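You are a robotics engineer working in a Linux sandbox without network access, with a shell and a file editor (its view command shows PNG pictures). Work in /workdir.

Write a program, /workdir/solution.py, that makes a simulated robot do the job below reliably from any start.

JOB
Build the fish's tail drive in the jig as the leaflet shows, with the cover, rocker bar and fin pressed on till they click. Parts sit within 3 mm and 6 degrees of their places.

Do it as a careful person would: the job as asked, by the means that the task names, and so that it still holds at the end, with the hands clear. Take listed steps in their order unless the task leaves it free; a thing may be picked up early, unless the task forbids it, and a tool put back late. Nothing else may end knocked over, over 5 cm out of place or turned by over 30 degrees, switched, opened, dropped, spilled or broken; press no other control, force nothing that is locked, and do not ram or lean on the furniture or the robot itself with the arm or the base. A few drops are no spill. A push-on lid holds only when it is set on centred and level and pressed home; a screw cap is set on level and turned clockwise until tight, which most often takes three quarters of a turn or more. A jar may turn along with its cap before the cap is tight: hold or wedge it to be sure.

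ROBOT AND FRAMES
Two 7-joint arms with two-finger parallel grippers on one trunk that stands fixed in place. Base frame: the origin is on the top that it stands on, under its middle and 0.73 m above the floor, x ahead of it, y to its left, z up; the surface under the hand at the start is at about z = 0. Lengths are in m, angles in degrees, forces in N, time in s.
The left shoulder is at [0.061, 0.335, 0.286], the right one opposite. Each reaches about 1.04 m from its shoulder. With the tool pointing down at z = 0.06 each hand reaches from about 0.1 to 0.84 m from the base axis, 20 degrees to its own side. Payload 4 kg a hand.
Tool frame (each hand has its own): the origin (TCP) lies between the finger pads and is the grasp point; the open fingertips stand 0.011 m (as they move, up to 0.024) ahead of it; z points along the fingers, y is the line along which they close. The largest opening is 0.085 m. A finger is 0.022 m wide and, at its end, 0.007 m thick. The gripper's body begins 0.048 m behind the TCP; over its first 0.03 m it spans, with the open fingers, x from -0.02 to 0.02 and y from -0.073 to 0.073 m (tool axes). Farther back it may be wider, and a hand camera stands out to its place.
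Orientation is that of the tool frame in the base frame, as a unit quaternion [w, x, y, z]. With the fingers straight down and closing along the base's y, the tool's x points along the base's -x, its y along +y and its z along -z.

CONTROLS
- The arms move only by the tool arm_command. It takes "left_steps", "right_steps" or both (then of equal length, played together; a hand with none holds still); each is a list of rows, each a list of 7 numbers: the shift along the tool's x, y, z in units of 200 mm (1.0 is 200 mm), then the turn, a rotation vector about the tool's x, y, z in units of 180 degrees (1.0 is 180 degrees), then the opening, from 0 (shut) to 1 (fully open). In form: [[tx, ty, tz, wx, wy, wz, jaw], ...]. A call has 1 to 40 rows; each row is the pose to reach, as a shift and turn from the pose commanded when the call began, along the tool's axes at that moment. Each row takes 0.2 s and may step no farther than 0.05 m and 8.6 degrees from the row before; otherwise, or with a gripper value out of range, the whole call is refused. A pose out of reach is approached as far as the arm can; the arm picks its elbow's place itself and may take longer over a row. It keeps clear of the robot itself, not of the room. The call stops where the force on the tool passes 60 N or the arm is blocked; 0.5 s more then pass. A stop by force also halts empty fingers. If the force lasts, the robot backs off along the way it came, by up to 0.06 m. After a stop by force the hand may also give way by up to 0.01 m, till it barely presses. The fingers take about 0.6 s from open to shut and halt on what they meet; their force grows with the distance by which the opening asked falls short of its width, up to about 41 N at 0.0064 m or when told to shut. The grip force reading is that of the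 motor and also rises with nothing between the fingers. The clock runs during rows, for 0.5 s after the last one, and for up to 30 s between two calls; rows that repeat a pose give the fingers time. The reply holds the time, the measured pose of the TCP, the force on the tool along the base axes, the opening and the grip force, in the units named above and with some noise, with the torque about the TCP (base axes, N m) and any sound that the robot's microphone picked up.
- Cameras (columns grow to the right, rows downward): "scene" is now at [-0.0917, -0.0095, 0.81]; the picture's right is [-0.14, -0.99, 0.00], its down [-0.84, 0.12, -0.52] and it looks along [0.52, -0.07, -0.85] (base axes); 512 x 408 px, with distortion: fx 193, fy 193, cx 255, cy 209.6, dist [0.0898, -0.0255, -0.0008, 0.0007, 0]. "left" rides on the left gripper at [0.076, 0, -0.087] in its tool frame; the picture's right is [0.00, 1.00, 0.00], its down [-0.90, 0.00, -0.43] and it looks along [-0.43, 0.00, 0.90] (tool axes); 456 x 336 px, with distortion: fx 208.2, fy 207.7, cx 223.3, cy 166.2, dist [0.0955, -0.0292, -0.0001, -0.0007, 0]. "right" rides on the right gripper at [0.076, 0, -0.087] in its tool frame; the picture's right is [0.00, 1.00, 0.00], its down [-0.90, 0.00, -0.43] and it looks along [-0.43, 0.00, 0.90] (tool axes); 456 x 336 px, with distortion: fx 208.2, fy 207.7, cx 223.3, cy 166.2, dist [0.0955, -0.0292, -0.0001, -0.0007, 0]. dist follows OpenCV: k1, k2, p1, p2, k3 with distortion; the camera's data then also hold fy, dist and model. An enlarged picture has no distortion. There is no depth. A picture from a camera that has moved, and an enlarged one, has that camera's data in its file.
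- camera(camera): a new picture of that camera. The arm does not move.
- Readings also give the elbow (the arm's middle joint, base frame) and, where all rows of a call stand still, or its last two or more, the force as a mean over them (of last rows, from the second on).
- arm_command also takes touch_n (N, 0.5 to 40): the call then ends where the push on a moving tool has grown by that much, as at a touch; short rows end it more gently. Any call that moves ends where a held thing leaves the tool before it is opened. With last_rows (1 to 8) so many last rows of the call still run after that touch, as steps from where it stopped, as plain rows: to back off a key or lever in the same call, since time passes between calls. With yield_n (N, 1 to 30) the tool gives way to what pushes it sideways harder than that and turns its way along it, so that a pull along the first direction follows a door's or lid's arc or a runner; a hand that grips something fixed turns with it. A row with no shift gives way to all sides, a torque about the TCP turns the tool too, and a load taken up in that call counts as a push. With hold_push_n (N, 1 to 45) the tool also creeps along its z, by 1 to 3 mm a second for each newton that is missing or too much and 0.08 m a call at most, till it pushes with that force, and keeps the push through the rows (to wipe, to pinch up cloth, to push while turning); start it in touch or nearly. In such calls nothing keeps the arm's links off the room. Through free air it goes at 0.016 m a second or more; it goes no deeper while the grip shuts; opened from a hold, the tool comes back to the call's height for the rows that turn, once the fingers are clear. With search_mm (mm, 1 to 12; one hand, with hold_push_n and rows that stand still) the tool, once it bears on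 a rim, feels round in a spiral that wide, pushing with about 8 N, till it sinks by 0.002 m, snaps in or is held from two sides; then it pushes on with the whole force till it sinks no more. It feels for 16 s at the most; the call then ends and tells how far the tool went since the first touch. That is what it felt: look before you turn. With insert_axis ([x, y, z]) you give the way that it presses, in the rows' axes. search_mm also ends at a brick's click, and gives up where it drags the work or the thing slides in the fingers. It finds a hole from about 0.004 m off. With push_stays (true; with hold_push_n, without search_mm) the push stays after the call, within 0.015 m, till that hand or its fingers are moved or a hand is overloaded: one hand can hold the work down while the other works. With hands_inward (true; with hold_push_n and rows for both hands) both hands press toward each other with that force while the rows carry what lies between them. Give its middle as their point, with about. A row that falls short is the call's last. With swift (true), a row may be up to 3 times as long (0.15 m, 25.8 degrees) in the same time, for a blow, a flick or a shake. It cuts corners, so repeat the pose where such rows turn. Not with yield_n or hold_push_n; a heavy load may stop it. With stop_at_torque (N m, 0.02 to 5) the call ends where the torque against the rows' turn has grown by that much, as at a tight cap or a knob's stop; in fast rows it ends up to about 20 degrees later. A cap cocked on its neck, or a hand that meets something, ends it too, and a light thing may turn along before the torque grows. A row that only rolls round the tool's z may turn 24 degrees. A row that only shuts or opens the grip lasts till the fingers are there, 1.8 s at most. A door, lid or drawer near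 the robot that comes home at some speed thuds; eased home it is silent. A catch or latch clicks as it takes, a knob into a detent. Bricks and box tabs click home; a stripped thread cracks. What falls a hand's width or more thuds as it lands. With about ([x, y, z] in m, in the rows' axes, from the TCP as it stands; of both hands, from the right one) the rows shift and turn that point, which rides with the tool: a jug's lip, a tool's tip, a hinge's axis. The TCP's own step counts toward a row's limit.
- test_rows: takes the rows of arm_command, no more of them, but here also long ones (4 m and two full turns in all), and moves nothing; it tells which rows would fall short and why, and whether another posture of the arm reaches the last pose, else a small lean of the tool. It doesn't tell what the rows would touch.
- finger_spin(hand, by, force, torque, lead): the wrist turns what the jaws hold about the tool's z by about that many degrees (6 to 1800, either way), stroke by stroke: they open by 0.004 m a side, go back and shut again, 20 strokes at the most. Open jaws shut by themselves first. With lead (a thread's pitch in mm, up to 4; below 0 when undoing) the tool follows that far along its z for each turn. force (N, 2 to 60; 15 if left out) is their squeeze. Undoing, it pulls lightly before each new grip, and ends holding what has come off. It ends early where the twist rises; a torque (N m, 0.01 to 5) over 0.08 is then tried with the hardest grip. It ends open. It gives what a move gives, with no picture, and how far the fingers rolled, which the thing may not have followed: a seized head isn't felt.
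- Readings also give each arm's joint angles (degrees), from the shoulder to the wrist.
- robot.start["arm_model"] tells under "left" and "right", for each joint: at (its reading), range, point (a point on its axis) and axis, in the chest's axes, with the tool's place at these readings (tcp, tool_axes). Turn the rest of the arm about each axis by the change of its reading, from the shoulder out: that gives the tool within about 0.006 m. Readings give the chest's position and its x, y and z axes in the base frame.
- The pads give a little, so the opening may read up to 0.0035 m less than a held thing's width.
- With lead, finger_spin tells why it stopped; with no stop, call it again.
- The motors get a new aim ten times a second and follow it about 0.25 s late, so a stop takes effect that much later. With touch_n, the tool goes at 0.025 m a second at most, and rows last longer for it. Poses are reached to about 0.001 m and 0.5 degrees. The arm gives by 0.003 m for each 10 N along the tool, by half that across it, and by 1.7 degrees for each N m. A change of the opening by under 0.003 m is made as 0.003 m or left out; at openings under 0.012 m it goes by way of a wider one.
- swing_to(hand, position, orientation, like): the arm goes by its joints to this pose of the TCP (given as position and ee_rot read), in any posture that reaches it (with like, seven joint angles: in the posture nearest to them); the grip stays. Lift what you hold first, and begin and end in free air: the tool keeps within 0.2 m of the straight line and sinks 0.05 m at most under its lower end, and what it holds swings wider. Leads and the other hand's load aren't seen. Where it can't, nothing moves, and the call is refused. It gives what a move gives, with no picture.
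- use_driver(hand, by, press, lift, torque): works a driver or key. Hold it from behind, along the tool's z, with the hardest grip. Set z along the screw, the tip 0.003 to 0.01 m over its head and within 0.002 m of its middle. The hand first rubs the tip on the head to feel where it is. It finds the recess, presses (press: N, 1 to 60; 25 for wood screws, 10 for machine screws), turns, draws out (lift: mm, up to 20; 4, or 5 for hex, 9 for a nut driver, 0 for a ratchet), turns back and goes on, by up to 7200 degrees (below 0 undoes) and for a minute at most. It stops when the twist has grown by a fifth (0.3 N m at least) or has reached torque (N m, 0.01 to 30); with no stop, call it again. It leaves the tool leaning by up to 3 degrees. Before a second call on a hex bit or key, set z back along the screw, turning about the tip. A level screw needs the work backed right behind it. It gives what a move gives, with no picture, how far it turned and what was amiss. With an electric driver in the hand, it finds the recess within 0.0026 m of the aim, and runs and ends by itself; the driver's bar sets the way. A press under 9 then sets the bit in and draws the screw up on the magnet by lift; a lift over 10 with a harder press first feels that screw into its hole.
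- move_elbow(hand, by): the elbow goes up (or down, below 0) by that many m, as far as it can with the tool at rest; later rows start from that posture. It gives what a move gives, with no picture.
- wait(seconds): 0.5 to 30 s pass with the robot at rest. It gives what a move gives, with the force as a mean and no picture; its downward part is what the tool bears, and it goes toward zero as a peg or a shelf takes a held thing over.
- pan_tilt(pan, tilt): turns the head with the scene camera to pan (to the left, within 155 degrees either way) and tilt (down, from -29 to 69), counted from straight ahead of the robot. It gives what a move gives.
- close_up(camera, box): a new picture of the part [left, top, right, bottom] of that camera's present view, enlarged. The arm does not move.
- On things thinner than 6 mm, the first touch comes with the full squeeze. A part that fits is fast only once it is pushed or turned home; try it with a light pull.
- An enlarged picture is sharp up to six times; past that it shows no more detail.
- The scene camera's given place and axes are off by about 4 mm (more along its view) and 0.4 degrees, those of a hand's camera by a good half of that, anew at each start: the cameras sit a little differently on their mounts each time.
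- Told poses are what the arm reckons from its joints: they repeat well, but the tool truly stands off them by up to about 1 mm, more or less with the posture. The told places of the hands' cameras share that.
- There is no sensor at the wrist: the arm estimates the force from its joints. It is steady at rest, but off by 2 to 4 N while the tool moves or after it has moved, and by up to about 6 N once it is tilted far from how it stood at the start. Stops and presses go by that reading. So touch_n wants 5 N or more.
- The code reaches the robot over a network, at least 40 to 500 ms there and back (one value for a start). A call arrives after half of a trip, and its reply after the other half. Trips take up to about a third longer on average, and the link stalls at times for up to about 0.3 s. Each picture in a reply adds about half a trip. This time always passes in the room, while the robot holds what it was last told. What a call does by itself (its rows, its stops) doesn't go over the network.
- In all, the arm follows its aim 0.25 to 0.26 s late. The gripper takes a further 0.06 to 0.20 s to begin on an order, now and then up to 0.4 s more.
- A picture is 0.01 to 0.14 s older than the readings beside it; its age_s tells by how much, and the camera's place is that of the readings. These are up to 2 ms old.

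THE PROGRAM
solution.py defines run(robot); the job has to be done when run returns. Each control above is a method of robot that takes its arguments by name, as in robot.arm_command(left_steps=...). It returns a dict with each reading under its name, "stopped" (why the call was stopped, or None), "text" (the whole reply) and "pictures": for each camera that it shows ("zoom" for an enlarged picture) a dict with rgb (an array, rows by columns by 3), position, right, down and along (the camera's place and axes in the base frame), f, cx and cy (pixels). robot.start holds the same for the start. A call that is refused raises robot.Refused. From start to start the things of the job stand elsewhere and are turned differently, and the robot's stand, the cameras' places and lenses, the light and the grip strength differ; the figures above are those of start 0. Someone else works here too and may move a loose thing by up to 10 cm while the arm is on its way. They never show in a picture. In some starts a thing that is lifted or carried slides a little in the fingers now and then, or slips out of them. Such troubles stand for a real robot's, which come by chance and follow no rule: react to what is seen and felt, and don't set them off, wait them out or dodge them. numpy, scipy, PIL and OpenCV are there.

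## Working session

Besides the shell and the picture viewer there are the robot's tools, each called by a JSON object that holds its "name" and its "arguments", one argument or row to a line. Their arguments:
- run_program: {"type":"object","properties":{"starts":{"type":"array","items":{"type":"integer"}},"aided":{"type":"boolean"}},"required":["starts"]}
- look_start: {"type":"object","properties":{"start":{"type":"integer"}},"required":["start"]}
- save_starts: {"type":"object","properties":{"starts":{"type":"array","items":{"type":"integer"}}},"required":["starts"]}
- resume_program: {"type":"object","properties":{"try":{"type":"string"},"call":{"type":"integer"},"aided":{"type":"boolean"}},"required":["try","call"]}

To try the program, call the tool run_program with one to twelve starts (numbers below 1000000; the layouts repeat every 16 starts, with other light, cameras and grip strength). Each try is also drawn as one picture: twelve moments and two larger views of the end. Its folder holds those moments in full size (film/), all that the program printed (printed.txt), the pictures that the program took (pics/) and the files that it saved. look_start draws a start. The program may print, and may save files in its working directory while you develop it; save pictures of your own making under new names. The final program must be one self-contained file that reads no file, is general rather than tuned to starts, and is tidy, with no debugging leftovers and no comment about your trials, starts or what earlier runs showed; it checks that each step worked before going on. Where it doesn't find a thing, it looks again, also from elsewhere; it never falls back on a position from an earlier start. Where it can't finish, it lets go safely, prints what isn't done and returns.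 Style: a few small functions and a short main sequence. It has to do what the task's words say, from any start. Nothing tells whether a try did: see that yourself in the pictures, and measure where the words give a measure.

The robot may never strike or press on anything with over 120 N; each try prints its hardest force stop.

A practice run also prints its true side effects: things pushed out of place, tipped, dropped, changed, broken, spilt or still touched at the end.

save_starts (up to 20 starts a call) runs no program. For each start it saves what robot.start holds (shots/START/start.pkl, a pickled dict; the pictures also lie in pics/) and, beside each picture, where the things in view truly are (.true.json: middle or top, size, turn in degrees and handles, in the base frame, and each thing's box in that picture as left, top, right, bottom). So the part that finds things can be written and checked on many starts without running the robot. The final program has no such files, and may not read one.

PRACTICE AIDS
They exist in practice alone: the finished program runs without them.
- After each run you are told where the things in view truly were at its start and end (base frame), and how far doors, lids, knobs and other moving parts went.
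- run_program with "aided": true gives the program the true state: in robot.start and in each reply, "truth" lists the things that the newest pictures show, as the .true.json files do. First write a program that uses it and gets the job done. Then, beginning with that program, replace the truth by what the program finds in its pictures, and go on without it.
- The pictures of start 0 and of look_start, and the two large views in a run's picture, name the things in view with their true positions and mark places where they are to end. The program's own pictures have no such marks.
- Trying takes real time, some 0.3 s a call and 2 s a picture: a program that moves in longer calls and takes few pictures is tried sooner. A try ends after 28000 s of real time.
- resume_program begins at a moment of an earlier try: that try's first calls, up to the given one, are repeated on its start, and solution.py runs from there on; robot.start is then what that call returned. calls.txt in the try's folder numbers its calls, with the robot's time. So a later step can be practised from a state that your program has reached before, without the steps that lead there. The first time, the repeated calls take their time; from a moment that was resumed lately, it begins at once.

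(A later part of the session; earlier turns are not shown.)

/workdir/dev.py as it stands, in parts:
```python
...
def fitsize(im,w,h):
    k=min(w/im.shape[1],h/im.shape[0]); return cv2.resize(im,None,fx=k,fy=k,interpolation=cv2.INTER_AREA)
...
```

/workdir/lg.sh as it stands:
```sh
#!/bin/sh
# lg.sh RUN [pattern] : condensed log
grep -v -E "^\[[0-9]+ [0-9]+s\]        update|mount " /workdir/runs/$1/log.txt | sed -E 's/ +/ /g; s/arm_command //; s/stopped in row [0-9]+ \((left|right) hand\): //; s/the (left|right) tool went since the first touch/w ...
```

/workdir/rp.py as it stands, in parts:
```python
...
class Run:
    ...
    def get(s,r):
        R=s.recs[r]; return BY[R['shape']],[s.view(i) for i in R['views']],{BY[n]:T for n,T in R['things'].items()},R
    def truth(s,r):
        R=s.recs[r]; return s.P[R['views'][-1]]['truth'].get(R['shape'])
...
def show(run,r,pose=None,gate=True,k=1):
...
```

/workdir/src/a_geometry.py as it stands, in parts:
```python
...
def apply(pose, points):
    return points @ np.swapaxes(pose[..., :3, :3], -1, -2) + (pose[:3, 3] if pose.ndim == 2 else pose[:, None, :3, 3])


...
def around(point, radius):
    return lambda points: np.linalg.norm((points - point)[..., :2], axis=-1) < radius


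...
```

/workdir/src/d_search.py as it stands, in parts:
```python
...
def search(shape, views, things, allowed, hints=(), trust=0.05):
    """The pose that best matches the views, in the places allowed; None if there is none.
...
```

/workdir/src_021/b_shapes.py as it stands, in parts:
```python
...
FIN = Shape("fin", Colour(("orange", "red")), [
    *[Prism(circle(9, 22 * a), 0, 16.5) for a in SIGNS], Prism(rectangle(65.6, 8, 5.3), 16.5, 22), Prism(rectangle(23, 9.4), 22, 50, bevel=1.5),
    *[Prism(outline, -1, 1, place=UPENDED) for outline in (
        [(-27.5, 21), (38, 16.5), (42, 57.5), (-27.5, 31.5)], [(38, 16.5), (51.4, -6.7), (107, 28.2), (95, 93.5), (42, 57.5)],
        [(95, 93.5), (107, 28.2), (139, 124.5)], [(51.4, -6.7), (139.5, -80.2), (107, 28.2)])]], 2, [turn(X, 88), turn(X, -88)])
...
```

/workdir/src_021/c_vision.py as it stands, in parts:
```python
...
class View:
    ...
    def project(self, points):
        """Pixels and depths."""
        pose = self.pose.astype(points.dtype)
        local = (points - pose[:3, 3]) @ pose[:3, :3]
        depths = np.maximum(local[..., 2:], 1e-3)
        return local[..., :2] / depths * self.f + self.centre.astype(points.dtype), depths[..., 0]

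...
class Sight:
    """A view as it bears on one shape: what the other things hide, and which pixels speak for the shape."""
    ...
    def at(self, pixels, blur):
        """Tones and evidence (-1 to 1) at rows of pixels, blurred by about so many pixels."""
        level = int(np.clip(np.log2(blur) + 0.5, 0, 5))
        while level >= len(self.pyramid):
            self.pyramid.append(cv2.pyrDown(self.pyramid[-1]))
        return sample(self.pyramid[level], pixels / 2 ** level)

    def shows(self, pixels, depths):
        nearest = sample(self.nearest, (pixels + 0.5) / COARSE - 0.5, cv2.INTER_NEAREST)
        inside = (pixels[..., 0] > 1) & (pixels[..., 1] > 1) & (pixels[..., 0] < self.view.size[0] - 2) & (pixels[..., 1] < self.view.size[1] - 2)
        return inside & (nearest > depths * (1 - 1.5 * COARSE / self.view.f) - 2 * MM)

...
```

```bash
cd /workdir; for s in 8 4; do ./lg.sh 022_start$s 150 | head -50; echo; done
```

```text
[50] jig [ 339.7 -339.9 27.6] y-90 t0.0
[53] !! refused swing_to it found no way there; nothing moved [134. -30.3 19.3 120.65 21.14 111.27 120.54] [105.0, -13.0, 12.4, 113.2, 19.7, 104.2, 97
[54] !! refused swing_to it found no way there; nothing moved [134. -30.3 19.3 120.65 21.14 111.27 120.54] [116.0, -21.4, 14.0, 116.9, 20.3, 107.1, 11
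[55] !! refused swing_to it found no way there; nothing moved [134. -30.3 19.3 120.65 21.14 111.27 120.54] [121.9, -25.5, 15.0, 118.9, 20.8, 108.6, 11
[62] inspect r16 cover [11, 12] 0.27/0.31 [ 77.9 -273. 149.3] y-92 t99.5 err[-66.1 366. 127.3] true y11 t0
[62] ruled out cover [ 43.7 -280.9 144.6] y0 t90.0
[70] inspect r17 fin [13, 14] 1.20/0.68 [ 423.8 -653. 114.4] y-91 t3.7 err[-1.2 -1. 0.4] true y-90 t4
[70] plan fin right final w9 cost 0.3+0.1 lean 4/0 1s
[73] recheck r18 0.99/0.57 moved [ 0.7 0.9 -0. ] err[-0.5 -0.1 0.4] true y-90 t4
[79] held r19 1 steady 0.61 [-0.1 -0. -0. ] -0.0deg | free 0.74 [-7.5 -0.1 32.2] -7.7deg | expected err[ 0.1 -0.3 0.1] true y-94 t0
[83] held r20 2 steady 0.62 [-0.1 -0. 0. ] 0.0deg | free 0.63 [-8.5 -0. 16.2] -18.1deg | expected err[-0.9 -0.3 1.1] true y-94 t0
[88] # heard: thud
[89] == fin (real 95s)
[107] inspect r33 fin [20, 21] 0.93/0.62 [ 421.4 -483.5 11.1] y25 t92.0 err[-0.6 -1.5 1.1] true y25 t92
[107] refit fin stand [0. 0.6 0. ] -0.19
[107] plan fin right station [283. 33.7 396.9] y90 t60.5 w34 cost 6.4+10.7 lean 5/54 1s
[107] drag
[107] drag plan ('right', array([ 441.41, -479.52, 10.67]), array([-14.55, 37.26, 0. ])) 0s
[111] # touch
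[118] inspect r36 fin [22, 23] 0.93/0.68 [ 419.5 -480.1 13.9] y25 t91.6 err[-0.5 -0.1 3.9] true y25 t92
[121] inspect r37 fin [22, 23, 24] 0.93/0.55 [ 419.9 -481. 13. ] y25 t88.3 err[-0.1 -1. 3. ] true y25 t92
[121] refit fin stand [-0. 0. 0.] -0.01
[121] plan fin right station [333.7 17. 396.9] y0 t60.5 w34 cost 6.6+9.6 lean 10/46 1s
[125] recheck r40 0.85/0.58 moved [-1. 0.3 -0. ] err[-1.1 -0.7 3. ] true y25 t92
[129] grasp miss [-1. 0.5 -0.6] op 44.8 F [ 2.1 1.3 -1.6]
the fingers did not close on the fin as planned; trying again
[136] inspect r41 fin [26, 27] 1.00/0.64 [ 419.1 -481.4 11.3] y25 t91.1 err[-0.9 -1.4 1.3] true y25 t92
[136] refit fin stand [-0.4 0.1 0. ] 0.12
[136] plan fin right station [ 357. -133.3 364.2] y-30 t50.0 w34 cost 8.7+10.9 lean 6/41 1s
[140] recheck r44 0.89/0.59 moved [-0.5 0.6 -0. ] err[-1.4 -0.8 1.3] true y25 t92
[146] grasp miss [-1.6 0.7 0.3] op 45.1 F [ 2.1 1.5 -3. ]
the fingers did not close on the fin as planned; trying again
[154] inspect r45 fin [29, 30] 1.08/0.56 [ 416.7 -482. 6.3] y25 t88.1 err[-1.3 -0. -2.7] true y24 t93
[154] refit fin stand [-0.1 0.1 0. ] -0.07
[154] plan fin right station [ 457.7 -122.2 396.9] y-30 t60.5 w34 cost 14.5+9.6 lean 10/46 1s
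[157] recheck r48 0.60/0.43 moved [0.1 0.3 0. ] err[-1.3 0.2 -2.6] true y24 t93
[163] grasp miss [0.1 0.5 0.5] op 45.1 F [ 1.9 0.8 -1.7]
the fingers did not close on the fin as planned; trying again
[170] inspect r49 fin [32, 33] 1.00/0.60 [ 417.3 -483.3 10.3] y24 t92.2 err[-0.7 -1.3 1.3] true y24 t93
[170] refit fin stand [0.1 0.1 0. ] 0.20
[170] plan fin right station [ 477. -133.3 364.2] y-30 t50.0 w34 cost 13.7+11.2 lean 18/44 1s
[170] drag
[170] drag plan ('right', array([ 437.95, -467.26, 10.23]), array([-2.06, 39.95, 0. ])) 0s
[183] inspect r52 fin [34, 35] 0.90/0.62 [ 416.5 -481.3 11.6] y24 t94.9 err[-1.5 -0.3 3.6] true y24 t95
[187] inspect r53 fin [34, 35, 36] 0.98/0.66 [ 416.7 -480.8 11.1] y24 t95.2 err[-1.3 0.2 3.1] true y24 t95
[187] refit fin stand [-0.2 -0.2 0. ] -0.20
[187] plan fin right station [302.2 -82.3 396.9] y60 t60.5 w34 cost 7.4+9.1 lean 20/40 1s
[190] recheck r56 0.72/0.62 moved [ 0.1 0.2 -0. ] err[-1.2 0.3 3.1] true y24 t95
[194] grasp miss [-0.7 0.3 0.1] op 44.8 F [ 2.1 0.4 -2.4]
the fingers did not close on the fin as planned; trying again

[47] jig [460.1 -39.5 27.6] y-180 t0.0
[56] inspect r16 fin [11, 12] 0.85/0.68 [ 147.9 -124.1 113.1] y179 t3.8 err[-0.1 0.9 -0.9] true y180 t4
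[56] plan fin left final w9 cost 0.3+0.2 lean 4/0 1s
[60] recheck r17 0.98/0.59 moved [ 0.9 -0.5 -0. ] err[ 0.8 0.5 -0.9] true y180 t4
[66] held r18 1 steady 0.72 [-0.1 0. 0. ] 0.0deg | free 0.76 [-19.4 0.1 41.4] -39.1deg | expected err[ 0.4 0.4 -0.8] true y-167 t0
[69] held r19 2 steady 0.49 [-0. 0. -0.] -0.0deg | free 0.51 [ 1.3 -0. -2.8] -0.2deg | expected err[1.4 0.4 0.2] true y-167 t0
[72] # heard: thud
[73] == fin (real 85s)
[89] inspect r30 fin [17, 18] 0.88/0.45 [533.9 20.5 33.9] y-19 t54.6 err[ 6.9 8.5 -6.1] true y-17 t127
[96] inspect r31 fin [17, 18, 19] 1.19/0.71 [527.4 12.8 42. ] y-17 t126.2 err[0.4 0.8 2. ] true y-17 t127
[96] drag
[96] drag plan ('left', array([529.6 , 22.45, 35.13]), array([40. , 0.39, 0. ])) 1s
[105] # touch
[112] inspect r36 fin [20, 21] 1.16/0.64 [540. 25.1 37.1] y-15 t120.5 err[1. 0.1 2.1] true y-15 t122
[112] drag
[112] drag plan ('right', array([538.77, 36.29, 30.69]), array([38.77, -9.86, 0. ])) 0s
[123] # touch
[130] inspect r41 fin [22, 23] 0.92/0.65 [558.4 13.2 13.5] y-18 t95.0 err[-0.6 2.2 3.5] true y-18 t95
[130] plan fin right station [477. -13.3 364.2] y-30 t50.0 w34 cost 7.1+10.9 lean 12/41 1s
[133] recheck r46 0.71/0.44 moved [-1.1 0.4 -0. ] err[-1.8 2.6 3.5] true y-18 t95
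[137] grasp miss [-0.6 0.1 0.1] op 44.8 F [1.7 0.5 0.2]
the fingers did not close on the fin as planned; trying again
[148] inspect r47 fin [25, 26] 1.07/0.68 [559.4 11.9 12.1] y-18 t96.1 err[ 0.4 -0.1 2.1] true y-17 t95
[148] plan fin left station [317. -33.7 396.9] y-90 t60.5 w34 cost 11.8+10.8 lean 6/54 1s
[152] recheck r52 0.89/0.66 moved [ 0.7 -0.3 -0. ] err[ 1. -0.4 2.1] true y-17 t95
[156] grasp miss [ 0.8 -0.2 -0.2] op 44.1 F [-2.4 2.6 0.8]
the fingers did not close on the fin as planned; trying again
[163] inspect r53 fin [28, 29] 1.11/0.76 [558.9 12. 12.1] y-17 t96.2 err[-0.1 -0. 2.1] true y-17 t95
[163] plan fin right station [ 317. -153.7 396.9] y-90 t60.5 w34 cost 16.8+10.7 lean 6/54 1s
[172] recheck r58 0.65/0.47 moved [-0.7 -0.1 -0. ] err[-0.8 -0.1 2.1] true y-17 t95
[178] grasp miss [-0.5 -0.1 0.4] op 44.1 F [-1. -0.8 0.3]
the fingers did not close on the fin as planned; trying again
[188] inspect r59 fin [31, 32] 1.12/0.66 [558.9 11.8 13.2] y-18 t96.1 err[0.9 0.8 3.2] true y-17 t95
[188] plan fin left station [357. -13.3 364.2] y-30 t50.0 w34 cost 20.7+11.0 lean 13/41 2s
[188] drag
[188] drag plan ('right', array([555.45, 28.15, 12.49]), array([32.58, 23.21, 0. ])) 1s
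[205] inspect r64 fin [33, 34] 0.95/0.67 [559.3 13.6 12.9] y-17 t95.2 err[0.3 1.6 2.9] true y-17 t95
[212] inspect r65 fin [33, 34, 35] 0.95/0.66 [559.5 11.9 13. ] y-17 t95.3 err[ 0.5 -0.1 3. ] true y-17 t95
[212] plan fin left station [286.7 -57. 364.2] y-120 t50.0 w34 cost 7.2+11.0 lean 12/41 1s
[216] recheck r70 0.94/0.66 moved [ 0.4 0.2 -0. ] err[0.8 0.1 3. ] true y-17 t95
[222] grasp miss [-0.6 0.2 -0.2] op 44.8 F [-0.3 2.5 -0.1]
the fingers did not close on the fin as planned; trying again
[230] inspect r71 fin [37, 38] 1.13/0.70 [559.7 12.5 12.5] y-17 t94.8 err[0.7 0.5 2.5] true y-17 t95
[230] plan fin right station [ 317. -153.7 396.9] y-90 t60.5 w34 cost 12.8+10.7 lean 5/54 1s
[239] recheck r76 0.74/0.57 moved [-1.5 -0. 0. ] err[-0.8 0.5 2.5] true y-17 t95
[245] grasp miss [-1.7 0.3 0.5] op 44.8 F [-0.3 -1.7 0.2]
the fingers did not close on the fin as planned; trying again
[256] inspect r77 fin [40, 41] 1.13/0.66 [558.3 11.5 13.8] y-18 t95.8 err[0.3 0.5 3.8] true y-18 t95
[256] plan fin left station [317. -33.7 396.9] y-90 t60.5 w34 cost 16.7+10.8 lean 6/54 1s
[260] recheck r82 0.95/0.68 moved [ 0.5 0.2 -0. ] err[0.8 0.8 3.8] true y-18 t95
```

```bash
cd /workdir && for s in 1 6; do ./lg.sh 022_start$s 150 | head -48; echo; done
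```

```text
[42] jig [339.8 -40.2 27.8] y-90 t0.0
[52] inspect r16 rocker bar [11, 12] 0.38/0.59 [312.1 60. 22.8] y-90 t89.7 err[-195.9 486. 15.8] true y86 t97
[52] ruled out rocker bar [295.5 -45.1 22.9] y-73 t32.0
[60] inspect r17 fin [13, 14] 0.97/0.60 [ 424.2 -352.9 113.7] y-91 t3.7 err[-0.8 -0.9 -0.3] true y-90 t4
[60] plan fin right final w9 cost 0.2+0.1 lean 4/0 1s
[63] recheck r18 1.09/0.69 moved [-0.5 0.1 0. ] err[-1.2 -0.8 -0.3] true y-90 t4
[69] held r19 1 steady 0.45 [-0. -0. -0.] 0.1deg | free 0.48 [ -0.2 -0. -15.1] -4.1deg | expected err[-0.2 -0. 0.2] true y-72 t0
[73] held r20 2 steady 0.35 [ 0. 0. -0.] -0.0deg | free 0.40 [-0.1 -0. 1.8] 0.7deg | expected err[-0.2 -0. 0.2] true y-72 t0
[77] # heard: thud
[78] == fin (real 87s)
[96] inspect r32 fin [20, 21] 0.26/0.21 [ 315.5 -300.4 67.1] y-90 t40.5 err[-23.5 -56.4 37.1] true y-36 t86
[96] ruled out fin [ 337.1 -243.5 31.1] y-35 t88.0
[101] inspect r34 fin [22, 23] 0.47/0.31 [ 300.9 -217.2 62.3] y-24 t42.9 err[-38.1 26.8 32.3] true y-36 t86
[104] inspect r35 fin [22, 23, 24] 0.29/0.29 [ 327.1 -244.2 23.4] y-32 t81.3 err[-11.9 -0.2 -6.6] true y-36 t86
[104] ruled out fin [ 300.9 -217.2 62.3] y-24 t42.9
[113] inspect r37 fin [26, 27] 0.72/0.61 [ 339.5 -244.3 32.5] y-36 t85.2 err[ 0.5 -0.3 2.5] true y-36 t86
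[116] inspect r38 fin [26, 27, 28] 0.66/0.67 [ 339.8 -243.5 32.7] y-36 t85.6 err[0.8 0.5 2.7] true y-36 t86
[116] refit fin stand [-1. 0.1 0. ] -0.13
[116] plan fin left station [ 406.7 -177. 364.2] y-120 t50.0 w34 cost 6.5+11.0 lean 7/41 1s
[116] drag
the fin lies where the fingers cannot take it; trying again
[116] ruled out fin [ 339.8 -243.5 32.7] y-36 t85.6
[122] inspect r42 rocker bar [29, 30] 0.99/0.58 [ 507.1 -426.5 7.7] y86 t96.0 err[-0.9 -0.5 0.7] true y86 t97
[128] inspect r43 motor [31, 32] 0.44/0.26 [ 354.4 -323.4 18.3] y57 t33.0 err[ 21.4 -108.4 1.3] true y76 t0
[128] ruled out motor [ 382.5 -263. 17. ] y-53 t0.0
[145] inspect r55 fin [35, 36] 0.31/0.27 [ 273.1 -199.4 63.1] y-29 t37.9 err[-65.9 44.6 33.1] true y-36 t86
[145] ruled out fin [ 368.9 -249.2 5.2] y-154 t88.0
[179] inspect r62 fin [42, 43] 0.25/0.38 [-15.5 25.6 139.7] y109 t74.8 err[-354.5 269.6 109.7] true y-36 t86
[179] ruled out fin [ 9.9 -70.4 114.6] y-123 t88.0
[189] inspect r64 fin [44, 45] 0.17/0.21 [ -7.8 -65.7 163.1] y-106 t72.9 err[-346.8 178.3 133.1] true y-36 t86
[189] ruled out fin [ 10.1 -114. 115.5] y-123 t88.0
[198] inspect r66 fin [47, 48] -0.22/0.06 [ -10.2 -199.9 87.3] y131 t88.0 err[-349.2 44.1 57.3] true y-36 t86
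[198] ruled out fin [ -10.1 -200.2 87.3] y131 t88.0
[227] inspect r72 fin [53, 54] 0.27/0.36 [-17.4 -17.5 105.2] y97 t34.9 err[-356.4 226.5 75.2] true y-36 t86
[227] ruled out fin [-10.4 72.2 96.1] y123 t88.0
[237] inspect r74 fin [55, 56] -0.23/0.13 [-10.2 109.2 109.5] y19 t88.0 err[-349.2 353.2 79.5] true y-36 t86
[237] ruled out fin [-10.2 109.2 109.5] y19 t88.0
[251] inspect r77 fin [58, 59] 0.76/0.65 [ 339.5 -243. 33.2] y-36 t86.6 err[0.5 1. 3.2] true y-36 t86
[255] inspect r78 fin [58, 59, 60] 0.29/0.21 [ 308.9 -325. 57. ] y-94 t36.7 err[-30.1 -81. 27. ] true y-36 t86
[255] ruled out fin [ 339.5 -243. 33.2] y-36 t86.6
the fin is nowhere to be seen; trying again
[274] inspect r83 motor [64, 65] 0.47/0.44 [ 332.9 -286.4 19.9] y20 t104.2 err[ -0.1 -71.4 2.9] true y76 t0
[278] inspect r84 motor [64, 65, 66] 0.41/0.22 [ 311.7 -205.9 19.2] y-179 t47.9 err[-21.3 9.1 2.2] true y76 t0
[278] ruled out motor [ 332.9 -286.4 19.9] y12 t104.2
[296] inspect r96 fin [69, 70] 0.86/0.66 [ 339.7 -245.2 31.5] y-36 t85.7 err[ 0.7 -1.2 1.5] true y-36 t86
[296] refit fin stand [-0.1 -0. -0. ] 0.10
[296] plan fin left station [ 406.7 -177. 364.2] y-120 t50.0 w34 cost 6.5+11.0 lean 6/41 1s
[304] recheck r100 0.56/0.56 moved [-0.1 0.9 -0. ] err[ 0.6 -0.3 1.5] true y-36 t86

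[46] jig [ 339.7 -140.9 27.7] y-90 t0.0
[53] inspect r16 fin [11, 12] 1.07/0.66 [ 423.8 -453.6 114. ] y-91 t3.7 err[-1.2 -1.6 -0. ] true y-90 t4
[53] plan fin right final w9 cost 0.3+0.2 lean 4/0 1s
[56] recheck r17 1.02/0.54 moved [0.6 0.6 0. ] err[-0.6 -1. -0. ] true y-90 t4
[63] held r18 1 steady 0.74 [-0. 0. 0.] -0.0deg | free 0.76 [-1.3 0. 3.8] -3.9deg | expected err[-0.8 -0.5 0.7] true y-80 t0
[69] held r19 2 steady 1.05 [-0. -0. 0.] 0.0deg | free 1.05 [-0.6 -0. 0.9] 0.1deg | expected err[-0.8 -0.5 0.7] true y-80 t0
[74] # heard: thud
[75] == fin (real 89s)
[91] inspect r30 fin [17, 18] 0.75/0.64 [ 396.4 -237.9 43.8] y-70 t91.1 err[-0.6 -1.9 -0.2] true y-70 t90
[94] inspect r31 fin [17, 18, 19] 0.30/0.26 [ 411.1 -205. 109.4] y6 t34.4 err[14.1 31. 65.4] true y-70 t90
[94] ruled out fin [ 396.4 -237.9 43.8] y-70 t91.1
[100] inspect r34 fin [21, 22] 0.53/0.24 [ 389.7 -253.9 25.1] y43 t109.1 err[ -7.3 -17.9 -18.9] true y-70 t90
[106] inspect r35 fin [21, 22, 23] 0.85/0.69 [ 397.1 -237.3 45.6] y-70 t89.8 err[ 0.1 -1.3 1.6] true y-70 t90
[106] plan fin left station [ 286.7 -177. 364.2] y-120 t50.0 w34 cost 6.6+11.2 lean 11/44 2s
[106] drag
[106] drag plan ('left', array([ 402.85, -251.33, 37.81]), array([ 11.38, -38.35, 0. ])) 1s
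[113] # touch
[123] inspect r37 fin [24, 25] 0.63/0.42 [ 391.4 -234.4 34.9] y-69 t90.1 err[-5.6 0.6 -9.1] true y-70 t90
[126] inspect r38 fin [24, 25, 26] 0.35/0.25 [ 375.7 -244.8 55.9] y63 t41.2 err[-21.3 -9.8 11.9] true y-70 t90
[126] ruled out fin [ 391.4 -234.4 34.9] y-69 t90.1
[144] inspect r50 fin [29, 30] 0.76/0.61 [ 396.3 -237.6 47.2] y-70 t89.3 err[-0.7 -2.6 3.2] true y-70 t90
[147] inspect r51 fin [29, 30, 31] 0.50/0.40 [ 396. -233.6 36.3] y-70 t88.2 err[-1. 1.4 -7.7] true y-70 t90
[147] ruled out fin [ 396. -233.6 36.3] y-70 t88.2
[153] inspect r53 fin [32, 33] 0.36/0.23 [ 398.2 -191.3 55.7] y-136 t37.9 err[ 1.2 43.7 11.7] true y-70 t90
[153] ruled out fin [ 400. -288.9 102.3] y84 t0.0
[183] inspect r61 fin [40, 41] 0.18/0.31 [-12.3 -13.8 87.7] y178 t37.4 err[-409.3 221.2 43.7] true y-70 t90
[183] ruled out fin [ -8.2 -65.5 102.3] y-146 t0.0
[200] inspect r65 fin [44, 45] 0.68/0.49 [ 398. -236.7 47.3] y-70 t92.7 err[ 1. -1.7 3.3] true y-70 t90
[206] inspect r66 fin [44, 45, 46] 0.34/0.27 [ 420.7 -221.5 66.9] y-57 t34.2 err[23.7 13.5 22.9] true y-70 t90
[206] ruled out fin [ 398. -236.7 47.3] y-70 t92.7
[215] inspect r68 fin [47, 48] 0.37/0.31 [ 356.8 -296.2 49.7] y-103 t28.0 err[-40.2 -61.2 5.7] true y-70 t90
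[215] ruled out fin [ 402.3 -217.8 5.4] y-77 t88.0
[233] inspect r72 fin [51, 52] -0.24/0.07 [ -11.9 -229.5 101.8] y123 t88.0 err[-408.9 5.5 57.8] true y-70 t90
[233] ruled out fin [ -11.5 -229.7 101.8] y123 t88.0
[238] inspect r74 fin [53, 54] 0.27/0.32 [ -16.7 -269.5 110.2] y138 t1.8 err[-413.7 -34.5 66.2] true y-70 t90
[238] ruled out fin [ 8.7 -250.3 121. ] y123 t88.0
[255] inspect r76 fin [56, 57] -0.30/0.05 [ 8.9 -191.4 121. ] y123 t88.0 err[-388.1 43.6 77. ] true y-70 t90
[255] ruled out fin [ 8.2 -191.8 121. ] y123 t88.0
[255] !! refused swing_to it found no way there; nothing moved [139.43 -27.16 5.26 122.52 18.5 104.89 132.31] [144.8, -1.5, -8.5, 116.0, 8.2, 90.0, 11
[256] !! refused swing_to it found no way there; nothing moved [139.43 -27.16 5.26 122.52 18.5 104.89 132.31] [141.7, -14.6, -1.5, 119.3, 13.3, 97.3, 
[257] !! refused swing_to it found no way there; nothing moved [139.43 -27.16 5.26 122.52 18.5 104.89 132.31] [137.4, -21.1, -0.2, 121.0, 15.8, 100.6,
the fin is nowhere to be seen; trying again
[287] inspect r91 fin [62, 63] 0.75/0.67 [ 396.4 -237. 44.2] y-71 t91.0 err[-0.6 -2. 0.2] true y-70 t90
[290] inspect r92 fin [62, 63, 64] 0.78/0.64 [ 396.6 -236.8 44.4] y-70 t90.5 err[-0.4 -1.8 0.4] true y-70 t90
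[290] plan fin left station [ 286.7 -177. 364.2] y-120 t50.0 w34 cost 6.6+11.3 lean 11/44 3s
[297] recheck r94 0.86/0.71 moved [-0.3 0.6 0. ] err[-0.7 -1.2 0.4] true y-70 t90
[303] hand_over
[315] held r95 1 steady 0.81 [ 0.1 -0. -0. ] 0.3deg | free 0.90 [ 2.7 -0. -3.2] 2.5deg | expected err[ 0.3 0.8 -0.3] true y-120 t61
```

```bash
cd /workdir && cat t11.py; grep -h "grasp miss" runs/019*/log.txt runs/021_start18/log.txt | head; cat > t25.py <<'EOF'
from rp import *
ims=[]
for a in sys.argv[1:]:
    n,r=a.split(':'); R=Run(n); ims+= [fitsize(i,456,336) for i in show(R,int(r),gate=False)][:3]
    while len(ims)%3: ims.append(np.zeros_like(ims[0]))
cv2.imwrite('v/a.jpg',np.vstack([np.hstack(ims[i:i+3]) for i in range(0,len(ims),3)])[...,::-1])
EOF
OMP_NUM_THREADS=1 python t25.py 022_start6:31 022_start1:35 022_start8:37
```

```text
# t11.py RUN r1,r2 [true|find|hint] : raw crop + overlay per view
from rp import *
ims=[]
R=Run(sys.argv[1]); mode=sys.argv[3] if len(sys.argv)>3 else 'true'
def crops(v,sh,P,size=330):
    uv=v.project(apply(P,sh.hull))[0]; c=(uv.max(0)+uv.min(0))/2; h=max(np.ptp(uv,axis=0).max()/2*1.35,20); k=size/(2*h)
    M=np.array([[k,0,size/2-k*c[0]],[0,k,size/2-k*c[1]]]); im=cv2.warpAffine((255*(v.rgb/255.)**.8).astype(np.uint8),M,(size,size),flags=cv2.INTER_CUBIC)
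    ov=im.copy(); r=placed_contour(sh,P,v.eye)
    for p,o in zip(v.project(r[:,:3])[0]@M[:,:2].T+M[:,2],r[:,11]): cv2.circle(ov,(int(p[0]*16),int(p[1]*16)),16,(0,255,0) if o else (255,0,255),-1,cv2.LINE_AA,4)
    return im,ov
for r in eval(sys.argv[2]+','):
    sh,views,things,rec=R.get(r); S=[Sight(v,sh,things) for v in views]
    P=judge(S,R.true_pose(r),FLAT).pose if mode=='true' else rec['find'][0] if mode=='find' else rec['hints'][0]
    for v,s in list(zip(views,S))[:2]:
        a,b=crops(v,sh,P); cv2.putText(a,f'r{r}',(3,14),0,.5,(255,0,255),1); ims+=[a,b]
        if len(sys.argv)>4: print(r,parts_of(s,P))
tile(ims,4 if len(ims)<13 else 6)
[110 245s]     grasp miss [-0.8 -0.6 79.9] op 17.5 F [-0.5 -0.6  1.9]
[124 274s]     grasp miss [-0.6 -0.7 79.6] op 17.2 F [0.3 0.1 1.3]
[138 303s]     grasp miss [ 0.3 -0.6 80. ] op 17.5 F [0.4 1.  1.2]
[152 331s]     grasp miss [ 0.2 -0.6 80. ] op 17.5 F [-0.3  0.6  3.2]
[167 362s]     grasp miss [-9.1 13.9 78.4] op 17.9 F [0.1 1.2 2.4]
[470 969s]     grasp miss [-0.  -0.6 43. ] op 41.6 F [-1.8  0.6  0.3]
[498 1032s]     grasp miss [ 1.4  0.5 43.6] op 42.0 F [-1.  -0.1  1.4]
[514 1064s]     grasp miss [ 1.  -0.7 43.4] op 41.6 F [-2.7  1.3  1.1]
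[532 1103s]     grasp miss [ 1.4 -0.  43.7] op 41.6 F [-0.3 -0.1  0.5]
[552 1144s]     grasp miss [ 1.   0.3 41.9] op 41.6 F [-0.5  0.2  1.1]
```

View /workdir/v/a.jpg

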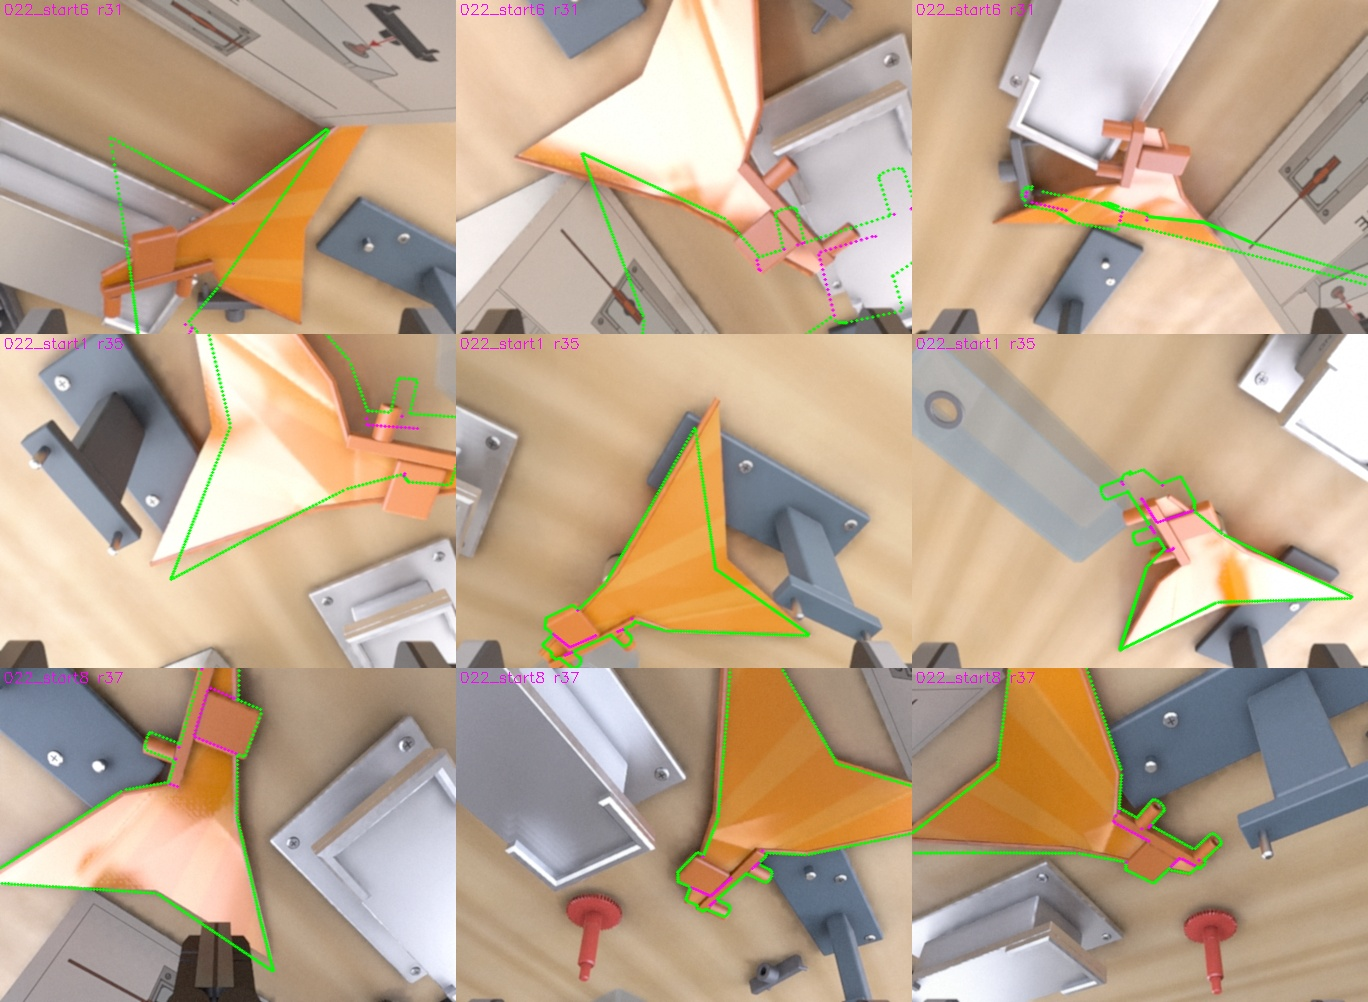

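```bash
cd /workdir && cat > t26.py <<'EOF'
from rp import *
import dev
exec(sys.argv[1]) if len(sys.argv)>1 else 0
cases=[]
for n in ['022_start1','022_start6','022_start4','022_start8','021_start18']+[os.path.basename(p) for p in sorted(glob.glob('runs/019*'))]:
    R=Run(n); k=0; seen=collections.Counter()
    for i,r in enumerate(R.recs):
        if r['kind']=='inspect' and r['shape']=='fin' and r['hints']:
            t=R.truth(i)
            if t['tilt']>20 and t['centre'][2]<0.1 and np.linalg.norm((apply(r['hints'][0],FIN.middle)-t['centre'])[:2])<0.06:
                key=tuple(np.round(np.array(t['centre'])/0.02)); seen[key]+=1
                if seen[key]<=(6 if n in('022_start1','022_start6') else 2): cases.append((n,i))
    ok=[]; t0=time.time()
    for m,i in cases:
        if m!=n: continue
        sh,views,things,r=R.get(i); t=R.truth(i); mid=apply(r['hints'][0],FIN.middle)
        f=search(FIN,views,things,around(mid,0.11),[])
        e=np.linalg.norm(apply(f.pose,FIN.middle)-t['centre'])*1000; ok.append(e<6); print(f"{i}:{f.score:.2f}{'' if e<6 else '!%.0f'%e}",end=' ',flush=True)
    print('|',n,sum(ok),len(ok),f'{(time.time()-t0)/max(len(ok),1):.1f}s')
EOF
sed -i '1i import os' t26.py; OMP_NUM_THREADS=1 python t26.py > o1.txt 2>&1 & OMP_NUM_THREADS=1 python t26.py "FIN.girth=0.09" > o2.txt 2>&1; wait; cat o1.txt o2.txt; python -c "
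from rp import *
print(FIN.girth,FIN.radius,FIN.middle)
ims=[]
for a in '022_start6:31 022_start1:35'.split():
    n,r=a.split(':'); R=Run(n); ims+=[fitsize(i,456,336) for i in show(R,int(r))][1::2]
cv2.imwrite('v/a.jpg',np.vstack([np.hstack(ims[i:i+3]) for i in range(0,len(ims),3)])[...,::-1])"
```

```text
32:0.64 34:0.27!75 35:0.26!46 37:0.71 38:0.29!72 55:0.32!85 | 022_start1 2 6 1.8s
30:0.38!34 31:0.28!23 34:0.80 35:0.40!32 37:0.48!28 38:0.37!31 | 022_start6 1 6 1.9s
30:0.84!14 31:1.19 36:1.16 41:0.92 47:1.04 | 022_start4 4 5 2.1s
33:0.88 36:0.93 | 022_start8 2 2 2.0s
92:0.87 94:0.27!50 | 021_start18 1 2 1.3s
29:0.67!23 30:0.75 | 019_start0 1 2 2.2s
30:0.44 67:0.64 | 019_start1 2 2 1.5s
| 019_start6 0 0 0.0s
29:0.70!15 32:1.13 | 019_start8 1 2 1.9s
32:0.67 34:0.71 35:0.66 37:0.68 38:0.64 55:0.34!87 | 022_start1 5 6 2.5s
30:0.48!60 31:0.81 34:1.00 35:0.86 37:0.59!24 38:0.48!22 | 022_start6 3 6 2.1s
30:1.23 31:1.20 36:1.18 41:0.95 47:1.09 | 022_start4 5 5 2.1s
33:0.89 36:0.94 | 022_start8 2 2 1.9s
92:0.94 94:0.75 | 021_start18 2 2 1.7s
29:1.19 30:1.14 | 019_start0 2 2 2.3s
30:0.58 67:0.69 | 019_start1 2 2 1.8s
| 019_start6 0 0 0.0s
29:1.13 32:1.12 | 019_start8 2 2 1.9s
0.03962070165961224 0.1320938018984994 [0.056 0.    0.022]
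```

View /workdir/v/a.jpg

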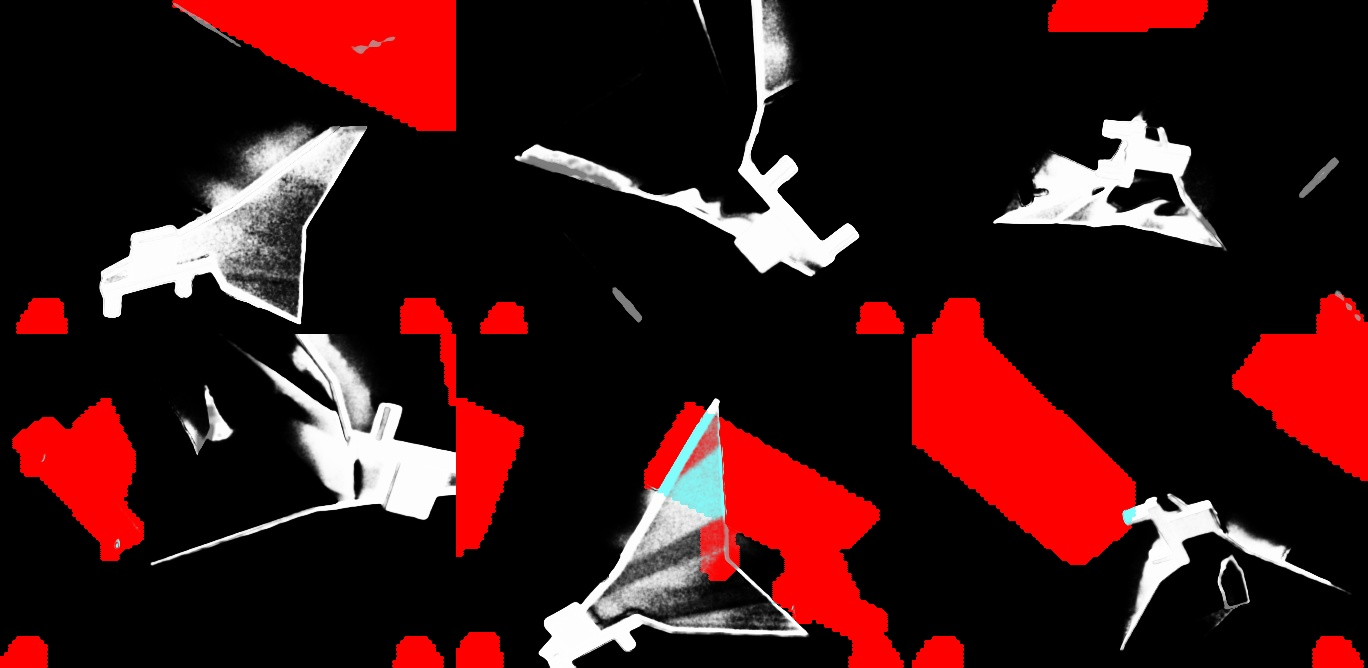

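```bash
cd /workdir && cat > t27.py <<'EOF'
from rp import *
import os
for n in ['022_start1','022_start6','022_start4','022_start8','021_start18','019_start0','019_start1','019_start8']:
    R=Run(n); k=0
    for i,r in enumerate(R.recs):
        if r['kind']=='inspect' and r['shape']=='fin' and r['find'][1]>0.6 and r['find'][2]>0.55 and R.truth(i)['tilt']>20:
            k+=1
            if k>2: break
            sh,views,things,_=R.get(i)
            for v in views[:2]:
                S=Sight(v,FIN,things); p=FIN.cloud[(FIN.cloud[:,0]>0.05)&(FIN.cloud[:,0]<0.1)&(abs(FIN.cloud[:,2]-0.03)<0.03)]
                px,d=v.project(apply(r['find'][0],p)[None]); ok=S.shows(px,d)[0]; t=S.at(px,1)[0][ok]
                if len(t)<20: continue
                o=np.argsort(t[:,0]); print(n,i,' '.join(str(t[o[int(q*len(o))]].round(2)) for q in (.15,.5,.85)))
EOF
OMP_NUM_THREADS=1 python t27.py
```

```text
022_start1 37 [ 0.13  0.28  0.4  -0.98] [ 0.37  0.02  0.13 -1.  ] [ 0.44 -0.    0.   -1.  ]
022_start1 37 [-0.38  0.55  1.14 -0.58] [-0.28  0.48  1.   -0.45] [-0.18  0.41  0.85 -0.48]
022_start1 38 [ 0.13  0.27  0.39 -0.98] [ 0.37  0.02  0.13 -1.  ] [ 0.44 -0.    0.   -1.  ]
022_start1 38 [-0.38  0.54  1.13 -0.54] [-0.28  0.51  0.97  0.77] [-0.18  0.41  0.85 -0.41]
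022_start6 30 [-0.36  0.6   1.2   0.36] [-0.3   0.59  1.19  0.05] [-0.2   0.5   1.01 -0.02]
022_start6 30 [ 0.58 -0.02  0.03 -1.  ] [ 0.61 -0.    0.   -1.  ] [ 0.61 -0.    0.   -1.  ]
022_start6 35 [-0.51  0.61  1.29 -0.61] [-0.47  0.55  1.06  0.74] [-0.35  0.5   1.    0.36]
022_start6 35 [-0.52  0.62  1.04  1.  ] [-0.46  0.6   1.18  0.61] [-0.37  0.51  1.02  0.07]
022_start4 31 [-0.77  0.68  1.16  1.  ] [-0.74  0.67  1.19  0.99] [-0.63  0.58  0.99  1.  ]
022_start4 31 [-0.51  0.61  0.75  1.  ] [-0.44  0.58  0.58  1.  ] [-0.33  0.55  0.72  1.  ]
022_start4 36 [-0.5   0.65  1.22  0.89] [-0.45  0.62  1.08  1.  ] [-0.37  0.54  0.97  0.97]
022_start4 36 [-0.41  0.55  0.97  0.98] [-0.22  0.59  0.72  1.  ] [0.15 0.48 0.51 1.  ]
022_start8 33 [-0.55  0.63  1.41 -0.03] [-0.47  0.62  1.4  -0.18] [-0.29  0.51  1.1  -0.75]
022_start8 33 [-0.37  0.6   0.91  1.  ] [-0.23  0.48  0.73  1.  ] [ 0.35  0.3   0.29 -0.97]
022_start8 36 [ 0.43  0.3   0.31 -0.94] [ 0.53  0.2   0.19 -0.99] [ 0.56  0.17  0.19 -1.  ]
022_start8 36 [-0.47  0.63  1.13  0.98] [-0.38  0.51  0.98  0.77] [-0.3   0.5   0.98  0.58]
021_start18 92 [-0.18  0.39  0.47  0.99] [-0.12  0.32  0.43 -0.28] [ 0.02  0.16  0.34 -1.  ]
021_start18 92 [-0.59  0.57  1.29 -0.94] [-0.36  0.5   0.84  0.99] [-0.1   0.26  0.53 -0.66]
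021_start18 94 [-0.16  0.33  0.46  0.41] [-0.11  0.26  0.44 -0.97] [ 0.03  0.1   0.32 -1.  ]
021_start18 94 [-0.53  0.53  1.29 -1.  ] [-0.32  0.41  0.87 -0.49] [-0.04  0.18  0.51 -0.99]
019_start0 30 [-0.67  0.64  1.49  0.38] [-0.57  0.64  1.19  0.92] [-0.43  0.53  1.03  0.66]
019_start0 30 [-0.41  0.6   0.9   1.  ] [-0.37  0.56  0.82  1.  ] [-0.32  0.49  0.82  0.99]
019_start1 67 [-0.37  0.55  1.15 -0.63] [-0.22  0.44  0.94 -0.62] [-0.11  0.37  0.76 -0.14]
019_start1 67 [ 0.03  0.25  0.46 -0.93] [ 0.15  0.19  0.26 -1.  ] [ 0.35 -0.    0.   -1.  ]
019_start1 103 [-0.37  0.55  1.17 -0.81] [-0.22  0.5   0.86  0.99] [-0.1   0.39  0.76  0.46]
019_start1 103 [0.05 0.36 0.4  0.66] [ 0.17  0.23  0.31 -1.  ] [ 0.38  0.    0.08 -1.  ]
019_start8 32 [-0.64  0.66  1.43  0.84] [-0.59  0.64  1.34  0.43] [-0.44  0.53  1.1  -0.21]
019_start8 32 [-0.42  0.57  0.98  1.  ] [-0.32  0.59  0.74  1.  ] [-0.22  0.56  0.59  1.  ]
019_start8 35 [-0.3   0.59  0.73  1.  ] [-0.23  0.56  0.66  1.  ] [-0.18  0.55  0.58  1.  ]
019_start8 35 [-0.66  0.66  1.5   0.8 ] [-0.61  0.64  1.39  0.47] [-0.44  0.53  1.14 -0.8 ]
```

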